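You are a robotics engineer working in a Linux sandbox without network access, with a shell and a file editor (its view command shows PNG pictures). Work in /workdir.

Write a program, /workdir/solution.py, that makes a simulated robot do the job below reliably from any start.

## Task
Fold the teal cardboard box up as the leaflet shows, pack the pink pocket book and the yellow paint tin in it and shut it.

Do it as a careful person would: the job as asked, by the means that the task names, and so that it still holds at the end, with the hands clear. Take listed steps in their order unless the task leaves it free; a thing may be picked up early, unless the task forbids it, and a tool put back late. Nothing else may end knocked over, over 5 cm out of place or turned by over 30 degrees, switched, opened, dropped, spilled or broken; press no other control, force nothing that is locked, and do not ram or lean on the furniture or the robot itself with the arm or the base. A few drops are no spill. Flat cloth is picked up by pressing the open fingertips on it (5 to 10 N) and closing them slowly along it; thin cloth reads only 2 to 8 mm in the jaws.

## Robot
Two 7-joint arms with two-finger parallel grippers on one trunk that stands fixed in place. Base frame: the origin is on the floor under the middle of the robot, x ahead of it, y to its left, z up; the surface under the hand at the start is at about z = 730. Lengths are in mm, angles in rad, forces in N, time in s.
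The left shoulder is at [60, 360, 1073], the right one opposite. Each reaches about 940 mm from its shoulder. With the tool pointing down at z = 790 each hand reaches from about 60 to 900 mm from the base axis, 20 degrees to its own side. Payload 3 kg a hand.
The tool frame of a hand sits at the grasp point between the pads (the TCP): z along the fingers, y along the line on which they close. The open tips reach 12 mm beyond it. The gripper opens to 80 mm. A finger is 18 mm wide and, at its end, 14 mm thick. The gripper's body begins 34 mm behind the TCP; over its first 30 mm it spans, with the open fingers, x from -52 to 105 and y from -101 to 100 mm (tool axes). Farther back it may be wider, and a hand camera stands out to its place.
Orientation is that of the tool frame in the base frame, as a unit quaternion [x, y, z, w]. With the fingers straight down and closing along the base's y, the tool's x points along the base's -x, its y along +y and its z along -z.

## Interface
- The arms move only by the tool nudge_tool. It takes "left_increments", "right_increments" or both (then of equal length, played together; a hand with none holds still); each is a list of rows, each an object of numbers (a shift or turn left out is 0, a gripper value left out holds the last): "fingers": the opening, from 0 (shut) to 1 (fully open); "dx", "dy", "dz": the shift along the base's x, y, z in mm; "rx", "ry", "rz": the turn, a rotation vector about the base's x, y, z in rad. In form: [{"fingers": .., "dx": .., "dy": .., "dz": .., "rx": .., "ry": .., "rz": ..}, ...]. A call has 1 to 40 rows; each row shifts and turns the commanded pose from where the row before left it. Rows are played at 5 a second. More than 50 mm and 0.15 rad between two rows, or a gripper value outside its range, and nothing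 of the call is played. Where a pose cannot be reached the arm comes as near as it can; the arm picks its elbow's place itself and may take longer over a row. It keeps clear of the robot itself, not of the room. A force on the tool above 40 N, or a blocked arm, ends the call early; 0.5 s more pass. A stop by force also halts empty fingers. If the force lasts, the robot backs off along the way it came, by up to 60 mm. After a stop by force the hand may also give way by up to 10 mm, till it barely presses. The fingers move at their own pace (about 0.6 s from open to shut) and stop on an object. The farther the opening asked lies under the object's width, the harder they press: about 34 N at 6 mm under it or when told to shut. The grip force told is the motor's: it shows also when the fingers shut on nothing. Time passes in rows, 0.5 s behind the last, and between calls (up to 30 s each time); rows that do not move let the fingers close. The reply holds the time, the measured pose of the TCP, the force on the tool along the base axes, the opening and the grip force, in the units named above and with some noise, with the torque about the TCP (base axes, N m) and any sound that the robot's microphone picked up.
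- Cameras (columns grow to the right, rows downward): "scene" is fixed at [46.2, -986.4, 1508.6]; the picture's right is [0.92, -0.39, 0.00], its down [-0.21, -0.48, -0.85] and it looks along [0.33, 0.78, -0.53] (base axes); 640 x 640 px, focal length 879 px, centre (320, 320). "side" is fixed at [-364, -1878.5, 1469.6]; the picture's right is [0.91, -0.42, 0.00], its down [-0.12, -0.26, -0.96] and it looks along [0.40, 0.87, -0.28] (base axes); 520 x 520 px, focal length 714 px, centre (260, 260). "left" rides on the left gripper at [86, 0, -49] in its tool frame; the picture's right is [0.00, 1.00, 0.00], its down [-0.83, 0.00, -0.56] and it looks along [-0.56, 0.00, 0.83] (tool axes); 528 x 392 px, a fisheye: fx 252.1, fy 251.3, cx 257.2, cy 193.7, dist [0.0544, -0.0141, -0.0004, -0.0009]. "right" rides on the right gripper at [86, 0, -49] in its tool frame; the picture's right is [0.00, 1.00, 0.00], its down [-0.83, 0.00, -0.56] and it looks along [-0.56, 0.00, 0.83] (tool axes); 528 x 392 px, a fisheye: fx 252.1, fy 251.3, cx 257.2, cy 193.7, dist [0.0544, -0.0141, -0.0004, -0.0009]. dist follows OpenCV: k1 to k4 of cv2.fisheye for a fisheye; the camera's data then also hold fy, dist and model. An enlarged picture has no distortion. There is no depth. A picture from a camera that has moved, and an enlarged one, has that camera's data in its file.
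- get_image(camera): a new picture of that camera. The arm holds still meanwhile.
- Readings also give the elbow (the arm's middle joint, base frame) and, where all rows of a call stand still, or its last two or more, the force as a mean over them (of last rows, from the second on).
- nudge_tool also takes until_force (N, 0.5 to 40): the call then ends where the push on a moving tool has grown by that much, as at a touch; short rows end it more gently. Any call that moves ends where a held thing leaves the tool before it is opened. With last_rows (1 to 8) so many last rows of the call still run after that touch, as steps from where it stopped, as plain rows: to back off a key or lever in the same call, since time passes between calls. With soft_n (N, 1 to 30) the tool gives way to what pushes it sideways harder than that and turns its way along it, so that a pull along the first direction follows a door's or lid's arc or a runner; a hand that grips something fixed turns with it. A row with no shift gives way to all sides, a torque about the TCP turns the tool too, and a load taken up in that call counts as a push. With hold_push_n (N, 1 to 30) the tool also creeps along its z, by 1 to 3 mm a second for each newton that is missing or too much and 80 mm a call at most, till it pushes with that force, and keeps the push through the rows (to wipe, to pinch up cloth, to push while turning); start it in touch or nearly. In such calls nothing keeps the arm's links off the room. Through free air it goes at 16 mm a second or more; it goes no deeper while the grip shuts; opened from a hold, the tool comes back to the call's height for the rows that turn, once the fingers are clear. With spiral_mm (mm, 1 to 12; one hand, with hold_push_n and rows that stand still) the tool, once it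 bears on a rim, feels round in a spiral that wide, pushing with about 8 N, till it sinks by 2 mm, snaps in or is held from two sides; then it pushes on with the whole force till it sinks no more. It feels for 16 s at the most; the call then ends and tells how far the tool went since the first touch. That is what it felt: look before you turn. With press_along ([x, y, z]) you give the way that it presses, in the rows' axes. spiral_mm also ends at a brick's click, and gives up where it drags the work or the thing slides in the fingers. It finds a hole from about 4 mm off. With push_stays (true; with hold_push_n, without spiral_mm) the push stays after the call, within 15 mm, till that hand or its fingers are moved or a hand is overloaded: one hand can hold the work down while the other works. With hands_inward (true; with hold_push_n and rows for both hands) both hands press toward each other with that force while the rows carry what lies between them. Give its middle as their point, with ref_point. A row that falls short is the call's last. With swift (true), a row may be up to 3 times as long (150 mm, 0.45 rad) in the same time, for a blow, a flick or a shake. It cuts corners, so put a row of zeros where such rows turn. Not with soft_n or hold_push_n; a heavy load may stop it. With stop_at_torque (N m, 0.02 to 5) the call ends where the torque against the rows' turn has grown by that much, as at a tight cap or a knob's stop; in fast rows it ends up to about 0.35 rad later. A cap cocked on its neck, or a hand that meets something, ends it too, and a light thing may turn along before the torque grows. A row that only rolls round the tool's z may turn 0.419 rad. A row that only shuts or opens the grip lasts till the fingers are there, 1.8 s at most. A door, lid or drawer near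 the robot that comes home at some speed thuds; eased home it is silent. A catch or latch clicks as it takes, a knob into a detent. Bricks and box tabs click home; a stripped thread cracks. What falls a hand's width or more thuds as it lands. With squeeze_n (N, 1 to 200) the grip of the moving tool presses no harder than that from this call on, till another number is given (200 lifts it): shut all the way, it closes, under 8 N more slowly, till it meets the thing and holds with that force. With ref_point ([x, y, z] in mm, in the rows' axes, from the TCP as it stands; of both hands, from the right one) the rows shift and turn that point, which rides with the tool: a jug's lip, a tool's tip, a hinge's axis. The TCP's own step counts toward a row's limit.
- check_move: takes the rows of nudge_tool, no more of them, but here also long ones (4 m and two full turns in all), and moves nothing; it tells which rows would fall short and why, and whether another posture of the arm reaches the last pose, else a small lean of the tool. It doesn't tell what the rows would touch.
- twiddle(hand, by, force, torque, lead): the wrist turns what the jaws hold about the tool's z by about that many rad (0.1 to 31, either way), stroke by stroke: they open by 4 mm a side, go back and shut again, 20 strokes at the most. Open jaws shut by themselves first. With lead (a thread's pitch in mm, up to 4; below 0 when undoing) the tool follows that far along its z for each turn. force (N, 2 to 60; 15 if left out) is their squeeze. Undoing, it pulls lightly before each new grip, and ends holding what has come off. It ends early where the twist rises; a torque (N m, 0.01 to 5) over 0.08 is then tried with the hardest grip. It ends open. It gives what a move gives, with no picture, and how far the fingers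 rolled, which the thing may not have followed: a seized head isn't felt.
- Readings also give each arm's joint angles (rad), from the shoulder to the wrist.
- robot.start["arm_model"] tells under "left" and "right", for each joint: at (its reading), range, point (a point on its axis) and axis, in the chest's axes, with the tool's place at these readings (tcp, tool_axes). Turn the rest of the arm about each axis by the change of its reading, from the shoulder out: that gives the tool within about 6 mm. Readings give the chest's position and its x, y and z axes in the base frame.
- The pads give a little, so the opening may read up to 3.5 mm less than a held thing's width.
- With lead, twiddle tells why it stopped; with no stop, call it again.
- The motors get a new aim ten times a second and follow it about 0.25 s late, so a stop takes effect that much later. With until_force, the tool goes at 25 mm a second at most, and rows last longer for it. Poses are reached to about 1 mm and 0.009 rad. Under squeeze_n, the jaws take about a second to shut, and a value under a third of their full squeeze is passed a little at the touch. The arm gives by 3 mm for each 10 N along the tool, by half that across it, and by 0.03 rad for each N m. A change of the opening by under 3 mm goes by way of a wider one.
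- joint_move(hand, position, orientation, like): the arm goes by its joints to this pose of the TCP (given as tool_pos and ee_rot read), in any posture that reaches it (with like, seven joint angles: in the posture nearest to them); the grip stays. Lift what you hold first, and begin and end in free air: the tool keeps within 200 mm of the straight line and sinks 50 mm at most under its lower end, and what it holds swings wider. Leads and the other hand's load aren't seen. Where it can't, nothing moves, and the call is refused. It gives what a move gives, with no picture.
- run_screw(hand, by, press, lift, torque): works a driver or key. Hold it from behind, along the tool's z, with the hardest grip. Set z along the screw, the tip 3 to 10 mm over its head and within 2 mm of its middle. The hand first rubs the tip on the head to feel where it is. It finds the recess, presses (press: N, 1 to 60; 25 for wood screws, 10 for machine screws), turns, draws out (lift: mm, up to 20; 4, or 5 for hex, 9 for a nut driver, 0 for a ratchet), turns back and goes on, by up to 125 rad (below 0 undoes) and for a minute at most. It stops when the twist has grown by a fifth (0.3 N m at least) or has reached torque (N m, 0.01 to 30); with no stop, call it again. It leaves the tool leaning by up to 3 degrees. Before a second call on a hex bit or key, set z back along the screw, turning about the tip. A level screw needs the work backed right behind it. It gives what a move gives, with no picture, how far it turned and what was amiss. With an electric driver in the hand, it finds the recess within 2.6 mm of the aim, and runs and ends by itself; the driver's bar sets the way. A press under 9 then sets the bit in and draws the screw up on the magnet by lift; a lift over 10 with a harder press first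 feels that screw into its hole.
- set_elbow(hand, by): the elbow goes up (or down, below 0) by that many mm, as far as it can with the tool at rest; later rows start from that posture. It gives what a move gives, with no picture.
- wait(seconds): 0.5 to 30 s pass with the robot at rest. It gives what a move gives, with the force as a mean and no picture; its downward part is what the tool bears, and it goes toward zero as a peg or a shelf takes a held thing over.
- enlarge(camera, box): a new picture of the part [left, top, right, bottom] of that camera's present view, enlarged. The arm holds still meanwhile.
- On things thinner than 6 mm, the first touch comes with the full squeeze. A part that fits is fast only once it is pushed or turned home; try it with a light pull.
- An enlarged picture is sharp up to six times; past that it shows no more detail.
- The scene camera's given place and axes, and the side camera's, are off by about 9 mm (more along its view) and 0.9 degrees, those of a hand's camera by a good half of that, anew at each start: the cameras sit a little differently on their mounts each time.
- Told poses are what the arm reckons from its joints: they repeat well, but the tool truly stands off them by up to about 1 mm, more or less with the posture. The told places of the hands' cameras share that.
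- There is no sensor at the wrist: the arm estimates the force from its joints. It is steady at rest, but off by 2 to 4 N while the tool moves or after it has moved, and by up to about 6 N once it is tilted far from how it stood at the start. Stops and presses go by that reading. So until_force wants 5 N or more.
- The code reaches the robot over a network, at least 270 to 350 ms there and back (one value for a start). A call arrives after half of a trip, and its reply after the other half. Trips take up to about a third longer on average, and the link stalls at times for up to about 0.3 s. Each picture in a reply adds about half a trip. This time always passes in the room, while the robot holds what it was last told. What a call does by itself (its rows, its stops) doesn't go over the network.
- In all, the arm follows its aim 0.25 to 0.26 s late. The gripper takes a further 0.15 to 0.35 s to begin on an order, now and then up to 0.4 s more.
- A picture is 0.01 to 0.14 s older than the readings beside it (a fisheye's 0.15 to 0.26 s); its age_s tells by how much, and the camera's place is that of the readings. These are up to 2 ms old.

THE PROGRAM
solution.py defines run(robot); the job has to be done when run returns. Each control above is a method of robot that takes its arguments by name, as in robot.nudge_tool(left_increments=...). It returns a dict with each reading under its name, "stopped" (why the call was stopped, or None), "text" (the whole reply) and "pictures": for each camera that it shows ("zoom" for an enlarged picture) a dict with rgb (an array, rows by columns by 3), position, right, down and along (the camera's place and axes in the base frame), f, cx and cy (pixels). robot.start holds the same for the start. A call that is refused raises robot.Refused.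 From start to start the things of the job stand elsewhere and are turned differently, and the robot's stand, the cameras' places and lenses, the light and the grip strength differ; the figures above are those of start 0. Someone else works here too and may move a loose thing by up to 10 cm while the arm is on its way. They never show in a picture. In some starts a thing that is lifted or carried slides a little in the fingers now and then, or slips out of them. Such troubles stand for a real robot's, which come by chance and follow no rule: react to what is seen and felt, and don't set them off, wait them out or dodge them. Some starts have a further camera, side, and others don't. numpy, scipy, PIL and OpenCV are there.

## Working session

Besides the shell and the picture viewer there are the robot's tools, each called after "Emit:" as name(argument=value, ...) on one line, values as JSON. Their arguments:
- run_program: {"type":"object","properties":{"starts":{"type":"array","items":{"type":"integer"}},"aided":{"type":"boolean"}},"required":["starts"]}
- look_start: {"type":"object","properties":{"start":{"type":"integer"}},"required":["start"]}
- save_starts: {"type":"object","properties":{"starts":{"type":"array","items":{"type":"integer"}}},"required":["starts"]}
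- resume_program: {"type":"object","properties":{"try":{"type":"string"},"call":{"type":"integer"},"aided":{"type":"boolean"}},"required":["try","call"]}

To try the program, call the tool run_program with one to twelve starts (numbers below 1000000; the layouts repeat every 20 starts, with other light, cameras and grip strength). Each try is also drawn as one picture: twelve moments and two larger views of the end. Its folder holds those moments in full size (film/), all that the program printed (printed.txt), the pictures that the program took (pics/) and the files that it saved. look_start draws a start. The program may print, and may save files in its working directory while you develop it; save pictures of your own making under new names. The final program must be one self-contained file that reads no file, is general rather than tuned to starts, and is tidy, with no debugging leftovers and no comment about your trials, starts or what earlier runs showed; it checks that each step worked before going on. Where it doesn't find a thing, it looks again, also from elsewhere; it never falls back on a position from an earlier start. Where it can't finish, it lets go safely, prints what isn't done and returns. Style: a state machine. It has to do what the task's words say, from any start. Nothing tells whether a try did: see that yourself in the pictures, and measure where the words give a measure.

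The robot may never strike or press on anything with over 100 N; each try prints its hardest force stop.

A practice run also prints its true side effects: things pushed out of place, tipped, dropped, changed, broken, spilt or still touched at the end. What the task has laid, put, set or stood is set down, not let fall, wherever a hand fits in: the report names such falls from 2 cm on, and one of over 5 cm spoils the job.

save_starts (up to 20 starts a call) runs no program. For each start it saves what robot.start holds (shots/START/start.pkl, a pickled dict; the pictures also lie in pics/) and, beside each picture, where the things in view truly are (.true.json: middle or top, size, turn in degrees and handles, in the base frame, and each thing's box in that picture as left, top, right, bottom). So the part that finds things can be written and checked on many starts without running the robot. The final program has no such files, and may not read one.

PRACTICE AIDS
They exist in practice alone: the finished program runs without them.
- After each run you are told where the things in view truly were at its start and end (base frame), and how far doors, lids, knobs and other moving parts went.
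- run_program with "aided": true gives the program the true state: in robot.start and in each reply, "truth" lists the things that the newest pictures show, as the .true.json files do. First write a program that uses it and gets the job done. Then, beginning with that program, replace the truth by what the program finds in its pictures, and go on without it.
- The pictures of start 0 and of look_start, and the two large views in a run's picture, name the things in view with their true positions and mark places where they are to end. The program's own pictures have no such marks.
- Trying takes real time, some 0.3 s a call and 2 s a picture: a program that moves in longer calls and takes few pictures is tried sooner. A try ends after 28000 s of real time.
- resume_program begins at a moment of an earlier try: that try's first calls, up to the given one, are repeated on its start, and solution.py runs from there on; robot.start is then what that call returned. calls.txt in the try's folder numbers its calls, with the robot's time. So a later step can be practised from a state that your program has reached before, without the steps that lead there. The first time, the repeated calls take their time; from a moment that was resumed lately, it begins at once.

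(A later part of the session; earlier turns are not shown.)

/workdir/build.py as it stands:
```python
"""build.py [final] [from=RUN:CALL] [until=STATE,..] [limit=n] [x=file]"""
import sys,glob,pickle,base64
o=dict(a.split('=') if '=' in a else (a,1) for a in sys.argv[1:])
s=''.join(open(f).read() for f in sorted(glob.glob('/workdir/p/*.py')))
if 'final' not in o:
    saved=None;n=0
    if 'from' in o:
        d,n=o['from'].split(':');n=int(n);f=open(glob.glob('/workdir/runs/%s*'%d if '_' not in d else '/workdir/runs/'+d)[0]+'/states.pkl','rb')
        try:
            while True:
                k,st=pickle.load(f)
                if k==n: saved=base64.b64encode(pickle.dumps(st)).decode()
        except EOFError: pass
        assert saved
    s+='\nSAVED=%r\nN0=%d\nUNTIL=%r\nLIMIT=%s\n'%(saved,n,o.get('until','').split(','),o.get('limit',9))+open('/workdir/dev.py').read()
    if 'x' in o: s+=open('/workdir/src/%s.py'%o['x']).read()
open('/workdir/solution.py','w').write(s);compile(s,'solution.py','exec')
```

```bash
cd /workdir && cat p/g_pack.py p/h_job.py
```

```text
# ---------------------------------------------------------------- moving things about

GRIP_HEIGHT = 8         # of the fingertips over an item's underside
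CARRY_HEIGHT = 62       # of an item's underside, over the walls
HAND_REACH = 115        # from the TCP to the ends of the gripper's body
SHOULDER = vec(60, 360)
CLING = 0.94            # share of the fingertips' way that the card follows
SLACK = 3               # how far the arms give before it begins to
SHARES = {BOOK: (-63, 1), TIN: (-63, 73)}   # the stretch of the box, along y, that each item may take
SLOTS = {BOOK: -31, TIN: 42}                # where it is meant to lie
LANDINGS = {BOOK: -12, TIN: 42}             # where it is set down, with room for the fingers
SIDEWAYS = aim(270)
FOLDING_ROOM = (((-180, -140), (180, 275)), ((-90, -220), (90, 317)),
                ((-80, -295), (5, 0)), ((-5, 0), (65, 370)))
PACKING_ROOM = (((-115, -100), (150, 310)),)


def leeway(table, side):
    """The range of x in which the box leaves room for a finger at its edge on that side, or else for both arms."""
    ranges = {NEAR: (table.near + 138, np.inf), FAR: (-np.inf, table.far - 213)}
    return ranges.get(side, (min(348, table.far - 207), table.far - 180))


def work_pose(box, table, side=0, aside=None):
    """The box as it is to lie: square to the robot, with room on that side, and that far toward the FRONT hand."""
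    x = min(np.clip(470, table.near + 150, table.near + 168), np.clip(362, table.far - 225, table.far - 195))
    x = np.clip(x, *(vec(*leeway(table, side)) + (5, -5)))
    y = -box.mirror * aside if aside else -box.mirror * np.interp(x, (390, 470), (15, 35)) - 12
    return box.changed({'x': x, 'y': y, 'yaw': box['yaw'] - wrap(box['yaw'], 180)})


def distance(box, other):
    return np.linalg.norm(box.corners() - other.corners(), axis=1).max()


def dragging(pose, shift, angle=0):
    """The way of a hand that moves with a thing, which shifts and turns about the frame's origin."""
    count = 1 + int(np.hypot(np.linalg.norm(shift) / 2.2, angle / 0.8))
    return [Pose(share * shift + turn(Z, share * angle) @ pose.place, turn(Z, share * angle) @ pose.axes, pose.width)
            for share in [*np.linspace(0, 1, count + 1), 1]]


def in_the_way(item, spot, box):
    points = box.from_base(footprint(item, spot))[:, :2]
    room = PACKING_ROOM if box['flap'] > 60 else FOLDING_ROOM
    return any(np.all((points > low) & (points < high), 1).any() for low, high in room)


def in_box(spot, box):
    return np.all(np.abs(box.from_base(spot.place)[:2]) < 65)


def askew(spot, box):
    return abs(wrap(spot.yaw - box['yaw'], 180)) > 4


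def berth(box, y):
    return Spot(box.to_base(vec(0, y, CARD)), box['yaw'], True)


def in_slot(item, spot, box):
    """Whether the item lies in its part of the box, clear of where the wings and the flap go."""
    x, y, _ = box.from_base(footprint(item, spot)).T
    least, most = SHARES[item]
    return np.abs(x).max() < 69 and least < y.min() and y.max() < most


def gap(points, others):
    return cdist(points[:, :2], others[:, :2]).min(initial=np.inf)


def reach(place):
    """How far a place lies from under the left shoulder."""
    return np.linalg.norm(place[:2] - SHOULDER)


def graspable(item, spot, box, table, neighbour, spare=0):
    """Whether the hand has room to take the item; neighbour covers the other item."""
    across = turn(Z, spot.yaw)[:, 1]
    fingers = spot.place + np.outer((item.width / 2 + vec(8, 22, 8, 22)) * (1, 1, -1, -1), across)
    above = spot.place + 1000 * Z
    return (spot.place[1] < table.left - HAND_REACH - spare and reach(spot.place) > 305 + spare
            and gap(spot.place[None], table.leaflet) > 80 + spare
            and gap(fingers, neighbour) > 13 + spare
            and box.cast(above, (fingers - above) / 1000)[0].min() > 993)


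def free_spot(item, spot, box, table, neighbour):
    """The nearest place on the table to which the item can slide, to lie handy and out of the way."""
    shifts = lattice(np.arange(-200, 201, 10), np.arange(-200, 201, 10)).reshape(-1, 3)
    covered = footprint(item, spot)
    for spare in 12, 4:
        room = min(spare - 2, gap(covered, neighbour))
        padded = item._replace(length=item.length + 2 * spare, width=item.width + 2 * spare)
        for shift in sorted(shifts, key=np.linalg.norm):
            goal = spot._replace(place=spot.place + shift)
            if (goal.place[0] > table.near + 58 + spare and graspable(item, goal, box, table, neighbour, spare)
                    and not in_the_way(padded, goal, box)
                    and all(gap(covered + share * shift, neighbour) >= room for share in np.linspace(0.2, 1, 5))):
                return goal
    raise Trouble(f'there is no free place for the {item.name}')


def bearing(place, yaw):
    """The bearing of the left hand's camera along that line which its wrist can take there."""
    least = 100 + np.degrees(np.arctan2(*(place[:2] - SHOULDER)[::-1]))
    return least + (yaw - least) % 180


def holds(arms, hand, item):
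    return not arms.aimed(hand).width and abs(arms.measured(hand).width - item.width + 1) < 6


def set_down(arms, hand, item, tip, place):
    """Lower the held item till it stands on something, and let go of it."""
    place = vec(*place) + GRIP_HEIGHT * Z
    arms.go({hand: [tip.at(place + 12 * Z, 5), tip.at(place - 4 * Z, 2)]}, until_force=7)
    if holds(arms, hand, item) and arms.touch(hand, tip)[2] > place[2] + 13:
        raise Trouble(f'the {item.name} met something on its way down')
    arms.go({hand: [arms.shifted(hand, 0, width=item.width + 6)] * 4 + arms.rise(hand, 80, item.width + 6)})


# ---------------------------------------------------------------- the job

class State(Enum):
    SURVEY = 'find the box'
    INSPECT = 'see how far the box is folded'
    PLACE = 'lay the box square'
    SIDE = 'fold a side wall up'
    EAR = 'fold an ear in'
    ROLL = 'fold the front wall over the ears'
    LATCH = 'press the tabs of the front wall home'
    WING = 'fold a wing of the lid up'
    FLAP = 'fold the flap of the lid up'
    FIND = 'pack'
    SLIDE = 'slide'
    CARRY = 'carry'
    SHUT = 'shut the lid'
    DONE = 'done'


Step = namedtuple('Step', 'state subject', defaults=((),))
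ATTEMPTS = {State.SURVEY: 8, State.INSPECT: 60, State.FIND: 25, State.SLIDE: 12, State.CARRY: 8, State.PLACE: 8}
ASIDE = {State.WING: 154, State.FLAP: 154, State.FIND: 54, State.SHUT: 54}
FRONT_WALL, LID = ('front', 'top', 'inner'), ('back', 'lid')
ROLLED = {'front': 89.5, 'top': 88, 'inner': 91, ('side', NEAR): 89, ('side', FAR): 89,
          ('ear', NEAR, FRONT): 89.5, ('ear', FAR, FRONT): 89.5}
UNROLLED = [dict(zip(FRONT_WALL, (angle, curl, curl))) for angle in range(0, 61, 4) for curl in (0, 20, 40, 55)
            if angle > 36 or not curl]


def describe(step):
    return ' the '.join([step.state.value] + [part.name for part in step.subject if isinstance(part, Item)])


class Job:
    """The state machine. Each state does one step and names the next; INSPECT and FIND check the work."""

    def __init__(self, robot):
        self.arms = Arms(robot)
        self.box = self.table = None
        self.doubted = None         # the box as it was thought to lie when a close look gainsaid that
        self.outcomes = [{}]        # how the last step may have left the folds, the hoped-for way first
        self.tops = {}              # how far each panel was last pushed over
        self.spots, self.packed = {}, set()
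        self.attempts = Counter()

    def run(self, step=Step(State.SURVEY)):
        while step.state is not State.DONE:
            self.attempts[step] += 1
            if self.attempts[step] > ATTEMPTS.get(step.state, 5):
                return self.give_up(step)
            try:
                step = getattr(self, step.state.name.lower())(*step.subject) or Step(State.INSPECT)
            except (Trouble, self.arms.robot.Refused) as trouble:
                print(f'Could not {describe(step)}: {trouble}. Looking again.')
                step = Step(State.INSPECT if self.box and step.state is not State.INSPECT else State.SURVEY)
        print('The box is folded, packed and shut.')

    def give_up(self, step):
        with suppress(Trouble, self.arms.robot.Refused):
            self.let_go(120)
        steps = [step] + ([rest for rest, done in self.checklist() if not done] if self.box else [])
        print('Not done:', '; '.join(dict.fromkeys(map(describe, steps))) + '.')

    # ---- looking and deciding

    def let_go(self, height=80):
        """Open hands that pinch, and lift both off the work; if they are hindered, part them."""
        arms = self.arms
        widths = {hand: arms.aimed(hand).width or min(80, arms.measured(hand).width + 22) for hand in (FRONT, BACK)}
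        arms.go({hand: [arms.shifted(hand, 0, width=width)] * 4
                 for hand, width in widths.items() if not arms.aimed(hand).width})
        try:
            arms.go({hand: arms.rise(hand, height) for hand in widths if arms.aimed(hand).place[2] < height - 8})
        except Trouble:
            arms.go({hand: [arms.shifted(hand, (0, 30 * hand, 10), 4)] for hand in widths})
            raise

    def stand(self, poses):
        """Bring the hands through free air to these poses, turning each wrist the way its range allows."""
        self.let_go()
        ways = {}
        for hand, pose in poses.items():
            start = self.arms.aimed(hand)
            first, last = (wrap(hand * np.degrees(np.arctan2(axes[1, 0], axes[0, 0])) - 140) + 140
                           for axes in (start.axes, pose.axes))
            between = pose._replace(place=(start.place + pose.place) / 2, axes=aim(hand * (first + last) / 2))
            ways[hand] = [between, pose] if abs(last - first) > 150 else [pose]
        self.arms.go(ways)

    def headroom(self):
        """How high the box may stand."""
        if self.box and any('back' in outcome for outcome in self.outcomes):
            return 175
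        return self.box.corners()[:, 2].max(initial=TABLE_Z + WALL_TOP) - TABLE_Z if self.box else WALL_TOP

    def overlook(self, box):
        """Pictures of the box from above its two ends."""
        self.arms.frame = ROOM
        place = vec(max(box['x'], 490), 150, max(170, self.headroom() + 35))
        poses = {hand: Pose(place * (1, hand, 1), abreast(hand, 0), 80) for hand in (RIGHT, LEFT)}
        if self.arms.aimed(RIGHT).place[2] > self.arms.aimed(LEFT).place[2] + 150:
            self.stand({LEFT: poses[LEFT]})
        self.stand(poses)
        return self.arms.views()

    def survey(self):
        arms = self.arms
        arms.frame = ROOM
        x = 330 + 90 * ((self.attempts[Step(State.SURVEY)] - 1) % 2)
        self.stand({hand: Pose(vec(x, 190 * hand, 350), aim(180, 12), 80) for hand in (RIGHT, LEFT)})
        views = arms.views()
        if self.box:
            yaws = self.box['yaw'] + np.arange(-60, 61, 3)
            found = [search_box(views, self.box.changed(outcome), yaws) for outcome in (self.outcomes[0], {})]
        else:
            found = [search_box(views, ROOM, range(-180, 180, 3))]
            self.table = survey_table(views)
        if not (any(found) and self.table):
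            raise Trouble('it is not in view')
        box = max((fit_box(views, box, POSE_DOUBT) for box in found if box), key=lambda fit: fit[1])[0]
        self.box = box if self.box else self.calibrate(box, views)
        for item in (BOOK, TIN):
            spots = [spot for view in views if (spot := locate(view, item, self.table))]
            self.spots[item] = max(spots, key=lambda spot: spot.whole, default=None)

    def calibrate(self, box, views):
        """Find how the cameras sit on the hands, from pictures of the flat blank taken far and near."""
        arms = self.arms
        views += self.overlook(box)
        arms.frame = box.changed({'yaw': box['yaw'] - wrap(box['yaw'], 180)})
        x = min(0, self.table.far - 120 - box['x'])
        arms.go({hand: [Pose(vec(x - 10 + 30 * hand, 90 * hand, 110), abreast(hand), 80)] for hand in (FRONT, BACK)})
        views += arms.views()
        mounts = dict(arms.mounts)
        box, share = fit_box(views, box, POSE_DOUBT, mounts, (16, 12, 7, 4, 2))
        if share < 0.7:
            raise Trouble('the pictures of it do not agree')
        arms.mounts, self.table = mounts, survey_table(views[:4]) or self.table
        return box

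    def inspect(self):
        views = self.overlook(self.box)
        moved = {name for outcome in self.outcomes for name in outcome}
        moved |= {name for name, panel in PANELS.items() if name[0] == 'ear' and panel.parent in moved}

        def fit(box, reaches):
            loose = [name for name in PANELS if not (box['front'] > 80 and name in ROLLED)]
            doubt = {name: 10 if name in moved else 2 for name in loose if name in moved or box[name]}
            return fit_box(views, box, {**POSE_DOUBT, **doubt}, reaches=reaches)

        box = fit(self.box.changed(self.outcomes[0]), (18, 10, 5))[0]
        box, share = fit(likeliest(views, [box] + [box.changed(outcome) for outcome in self.outcomes]), (6, 3, 2))
        if share < 0.3 or self.stray(views, box) > 1100:
            raise Trouble('it is not where it was')
        self.box = self.arms.frame = box
        self.outcomes = [{}]
        if box['back'] < 15:
            self.packed = {item for item in self.packed
                           if any((spot := locate(view, item, self.table)) and in_box(spot, box) for view in views)}
        return self.next_step()

    def folds(self):
        """The folding steps in their order, each with whether the box shows it done."""
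        box = self.box
        rolled = box['front'] > 80
        yield Step(State.SIDE, (NEAR,)), rolled or box['side', NEAR] > 30
        yield Step(State.SIDE, (FAR,)), rolled or box['side', FAR] > 65
        for side in (NEAR, FAR):
            begun = any(box['ear', side, end] > 30 for side in (NEAR, FAR) for end in (FRONT, BACK))
            yield Step(State.SIDE, (side,)), rolled or box['side', side] > (76 if begun else 82)
        for side, end in (FAR, FRONT), (FAR, BACK), (NEAR, BACK), (NEAR, FRONT):
            yield Step(State.EAR, (side, end)), (rolled and end == FRONT) or box['ear', side, end] > 78
        yield Step(State.ROLL), rolled
        yield Step(State.LATCH), rolled and self.attempts[Step(State.LATCH)] > (self.arms.clicks < 2)
        for side in (NEAR, FAR):
            yield Step(State.WING, (side,)), box['back'] > 15 or box['wing', side] > 90.5
        yield Step(State.FLAP), box['back'] > 15 or box['flap'] > 70

    def folded(self):
        return all(done for _, done in self.folds())

    def checklist(self):
        box = self.box
        if not self.folded():
            for item, spot in self.spots.items():
                yield Step(State.FIND, (item,)), not (spot and in_the_way(item, spot, work_pose(box, self.table)))
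        yield from self.folds()
        for item in (BOOK, TIN):
            yield Step(State.FIND, (item,)), item in self.packed
        yield Step(State.SHUT), box['back'] > 80 and box['back'] + box['lid'] > 173

    def next_step(self):
        """The first step that is not done, or the laying of the box for it."""
        box, step = self.box, next((step for step, done in self.checklist() if not done), Step(State.DONE))
        if step.state is State.FIND and not self.folded() or box['back'] > 15:
            return step
        lifts = step.state in (State.SIDE, State.WING) and box[(step.state.name.lower(), *step.subject)] < 15
        side, aside = step.subject[0] if lifts else 0, ASIDE.get(step.state)
        least, most = leeway(self.table, side)
        handy = least < box['x'] < most and distance(box, work_pose(box, self.table, side, aside)) < 25
        return step if handy else Step(State.PLACE, (side, aside))

    def approach(self, poses, left=38, right=34):
        """Bring the hands over the box, splayed that far, and make sure that it has not been moved meanwhile."""
        for hand in poses:
            self.arms.splay(hand, left if self.arms.arm(hand) == 'left' else right)
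        self.stand(poses)
        self.confirm()

    def stray(self, views, box):
        return max(stray_card(view, box, self.table) for view in views)

    def confirm(self):
        """Make sure that the box lies where it was seen, more leniently if the last doubt was groundless."""
        views = self.arms.views()
        box, share = fit_box(views, self.box, POSE_DOUBT, reaches=(8, 4))
        leniency = 3 if self.doubted and np.linalg.norm(self.doubted.origin - self.box.origin) < 3 else 1
        moved = max(0.2 / (share + 0.01), distance(box, self.box) / 5, self.stray(views, box) / 800) > leniency
        self.doubted = self.box if moved else None
        if moved:
            raise Trouble('the box seems to have moved')

    def expect(self, names, hoped, others):
        self.outcomes = [dict(zip(names, np.atleast_1d(angles))) for angles in [hoped, *others]]

    def top(self, panel, usual, rest):
        """How far to push a panel over for it to rest at that angle; farther if it fell short before."""
        short = rest - self.box[panel]
        again = panel in self.tops and short < 20
        self.tops[panel] = min(self.tops[panel] + short / SPRING_BACK, usual + 8) if again else usual
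        self.expect([panel], rest, range(0, 106, 6))
        return self.tops[panel]

    # ---- folding

    def place(self, side, aside):
        arms, box, goal = self.arms, self.box, work_pose(self.box, self.table, side, aside)
        first, second = (45, 245) if box['front'] > 15 else (-106, 170)
        tips = {FRONT: (Tip(aim(180), AJAR), first), BACK: (Tip(abreast(BACK, 8), AJAR), second)}
        self.approach({hand: tip.at((0, y, 80)) for hand, (tip, y) in tips.items()}, 30, 34)
        arms.go({hand: tip.land((0, y, CARD), 4) for hand, (tip, y) in tips.items()})
        shift, angle = box.from_base(goal.origin), box.mirror * (goal['yaw'] - box['yaw'])
        shift += np.clip(shift, -SLACK, SLACK) * X
        arms.go({hand: dragging(arms.aimed(hand), shift / CLING, angle / CLING) for hand in tips})
        self.box = goal

    def crease(self, panel, *splays, **manner):
        """Hold the box down, and raise the panel if it lies flat. Gives its crease and its angle."""
        crease = Crease(self.arms, panel)
        self.approach(crease.hover(), *splays)
        crease.hold()
        if self.box[panel] > 15:
            return crease, self.box[panel]
        self.expect([panel], 0, range(6, 50, 6))
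        if not crease.pick(**manner) and panel != 'front':
            raise Trouble('the finger slid off its edge')
        return crease, 24

    def side(self, side):
        panel = 'side', side
        if self.box[panel] > 15 and self.box['side', -side] > 65:
            crease = Crease(self.arms, panel)
            self.approach({**crease.hover(), -crease.hand: wall_grip(-crease.hand, -side, 62, 32)})
            grip_wall(self.arms, -crease.hand, -side)
            self.arms.go({-crease.hand: [self.arms.shifted(-crease.hand, -4 * Z, 2)]})
            crease.fold(self.box[panel], self.top(panel, 153, 86), 10)
        else:
            crease, start = self.crease(panel)
            self.expect([panel], 46 if side == NEAR else 76, range(0, 90, 6))
            crease.fold(start, *((96, 0) if side == NEAR else (140, 8)))

    def ear(self, side, end):
        poses = {end: ear_finger(side, end, -15, 62, 8), -end: wall_grip(-end, side, 62, 32)}
        self.approach(poses, 35 + 3 * side, 35 - 5 * side)
        grip_wall(self.arms, -end, side)
        fold_ear(self.arms, side, end, self.top(('ear', side, end), 155, 86))

    def roll(self):
        crease, _ = self.crease('front', 30, 25, top=45, preloads=(3.5, 6))
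        self.outcomes = [ROLLED] + UNROLLED
        curl = self.box['top'] + self.box['inner']
        if curl < 70:
            curl_front(self.arms, crease, self.box['front'])
        else:
            recurl_front(self.arms, self.box['front'], curl)
        pinch_front(self.arms)

    def latch(self):
        self.approach({FRONT: Tip(aim(180), 1).at((0, -73, 90))}, 30, 25)
        self.outcomes = [ROLLED] + UNROLLED
        latch_front(self.arms)

    def wing(self, side):
        crease, start = self.crease(('wing', side), 37, 31)
        crease.fold(start, self.top(('wing', side), 163, 94), 6)

    def flap(self):
        crease, start = self.crease('flap', 30, 38)
        crease.tip = Tip(aim(180, 6, 6), AJAR).flank(-Y)
        crease.fold(start, self.top('flap', 135, 78), 6)

    def shut(self):
        arms, brace = self.arms, Tip(abreast(FRONT, 18), 78, MIDDLE)
        hover = wing_grip(0, 26, 74) if self.box['back'] < 15 else Pose(vec(18, 290, 210), abreast(BACK, 0), 30)
        self.approach({FRONT: brace.at((96, -80, 85)), BACK: hover}, 33, 35)
        arms.go({FRONT: brace.land((96, -75.2, WALL_TOP + 1), 7)})
        self.expect(LID, (88, 93), [(back, lid) for back in range(0, 91, 4) for lid in (0, 45)]
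                    + [(back, lid) for back in (55, 70, 88) for lid in range(30, 91, 3)])
        if self.box['back'] < 15:
            lift_lid(arms)
        swing_lid(arms)
        tuck_flap(arms)

    # ---- packing

    def neighbour(self, item):
        """Points that cover the other item."""
        other = TIN if item is BOOK else BOOK
        return footprint(other, self.spots[other]) if self.spots[other] else np.empty((0, 3))

    def sight(self, item):
        """Look for the item with the left hand's camera, noting the other item too if it shows."""
        view = self.arms.view(LEFT)
        for thing in (BOOK, TIN):
            spot = locate(view, thing, self.table)
            if spot and np.isfinite(self.box.cast(spot.place + 10 * Z, -Z[None])[0]):
                spot = locate(view, thing, self.table, CARD)
            if thing is item or spot and spot.whole:
                self.spots[thing] = spot
        return self.spots[item]

    def search(self, item):
        """Look down from over the place where the item was last seen, then from over the rest of the table."""
        arms, table, spot = self.arms, self.table, self.spots[item]
        if arms.frame is not ROOM:
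            arms.frame = ROOM
            arms.splay(LEFT, -5)
            self.stand({RIGHT: Pose(vec(330, -225, 400), aim(180, 12), 80)})
        places = [(table.near + x, y) for x in (150, 330) for y in (table.left, 150, -50)]
        for attempt in range(9):
            x, y = spot.place[:2] if spot else places[attempt % len(places)]
            place = vec(max(x, 440), min(y + 60, table.left - 170), self.headroom() + 100)
            self.stand({LEFT: Pose(place + attempt % 3 * vec(35, -10, 15), SIDEWAYS, 80)})
            spot = self.sight(item)
            if spot and spot.whole:
                return spot
        raise Trouble('it is not in view')

    def find(self, item):
        spot = self.search(item)
        if not self.folded():
            return in_the_way(item, spot, work_pose(self.box, self.table)) and Step(State.SLIDE, (item,))
        if in_slot(item, spot, self.box):
            self.packed.add(item)
            return TIN not in self.packed and Step(State.FIND, (TIN,))
        near = in_box(spot, self.box) and not askew(spot, self.box)
        handy = graspable(item, spot, self.box, self.table, self.neighbour(item))
        return Step(State.CARRY if handy and not near else State.SLIDE, (item,))

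    def close_in(self, item, tip):
        """Hover over the item and measure it from there. Gives None if it has been moved meanwhile."""
        before = self.spots[item]
        self.stand({LEFT: tip.at(ROOM.from_base(before.place) + 66 * Z, width=80)})
        spot = self.sight(item)
        if spot and not spot.whole and self.attempts[Step(State.FIND, (item,))] > 3:
            spot = before if gap(spot.place[None], footprint(item, before, -12)) < 8 else None
        stayed = spot and spot.whole and np.linalg.norm(spot.place - before.place) < 12
        return spot if stayed and abs(wrap(spot.yaw - before.yaw, 180)) < 8 else None

    def slide(self, item):
        arms, box = self.arms, self.box
        tip = Tip(aim(270, np.interp(reach(self.spots[item].place), (220, 310), (20, 4))), AJAR).flank(X)
        if spot := self.close_in(item, tip):
            if in_box(spot, box) and self.folded():
                goal = berth(box, (LANDINGS if askew(spot, box) else SLOTS)[item])
            else:
                box = box if self.folded() else work_pose(box, self.table)
                goal = free_spot(item, spot, box, self.table, self.neighbour(item))
            arms.go({LEFT: tip.land(ROOM.from_base(spot.place) + item.height * Z, 4)})
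            self.spots[item] = goal
            arms.go({LEFT: dragging(arms.aimed(LEFT), (goal.place - spot.place) / CLING)})
        return Step(State.FIND, (item,))

    def carry(self, item):
        arms, spot = self.arms, self.spots[item]
        camera = bearing(spot.place, spot.yaw)
        if spot := self.close_in(item, Tip(aim(camera), 0)):
            tip = Tip(aim(camera + wrap(spot.yaw - camera, 180)), 0)
            place, opening = ROOM.from_base(spot.place), item.width + 16
            grip, lifted = place + GRIP_HEIGHT * Z, vec(*place[:2], CARRY_HEIGHT + GRIP_HEIGHT)
            arms.go({LEFT: [tip.at(grip + 25 * Z, 8, opening), tip.at(grip, 6, opening)] + [tip.at(grip)] * 4})
            if not holds(arms, LEFT, item):
                raise Trouble('it is not between the fingers')
            try:
                arms.go({LEFT: [tip.at(lifted, 12)]})
                self.stow(item)
            except Trouble:
                if holds(arms, LEFT, item):
                    arms.go({LEFT: arms.rise(LEFT, lifted[2] + TIP) + [tip.at(lifted, 25)]})
                    set_down(arms, LEFT, item, tip, place)
                raise
        return Step(State.FIND, (item,))

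    def stow(self, item):
        """Set the held item down in the box, and push it on to its place if the fingers had no room there."""
        arms, box = self.arms, self.box
        tip = Tip(aim(180 + wrap(box['yaw'], 180)), 0)

        def inside(y, height=0):
            return ROOM.from_base(berth(box, y).place) + height * Z

        if holds(arms, LEFT, item):
            arms.go({LEFT: [tip.at(inside(LANDINGS[item], CARRY_HEIGHT + GRIP_HEIGHT - CARD), 25)]})
        if not holds(arms, LEFT, item):
            raise Trouble('it slipped out of the fingers')
        self.confirm()
        set_down(arms, LEFT, item, tip, inside(LANDINGS[item]))
        self.spots[item] = berth(box, SLOTS[item])
        if LANDINGS[item] != SLOTS[item]:
            tip, behind = Tip(tip.axes, AJAR).flank(-box.axes[:, 1]), LANDINGS[item] + item.width / 2 + 8
            arms.go({LEFT: [tip.at(inside(behind, 50), 10), tip.at(inside(behind, GRIP_HEIGHT), 8),
                            tip.at(inside(SLOTS[item] + item.width / 2, GRIP_HEIGHT), 3),
                            tip.at(inside(behind, GRIP_HEIGHT), 10)]})


def run(robot):
    Job(robot).run()
```

```bash
cd /workdir && python3 build.py limit=3 && wc -l solution.py
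```

```text
1546 solution.py
```

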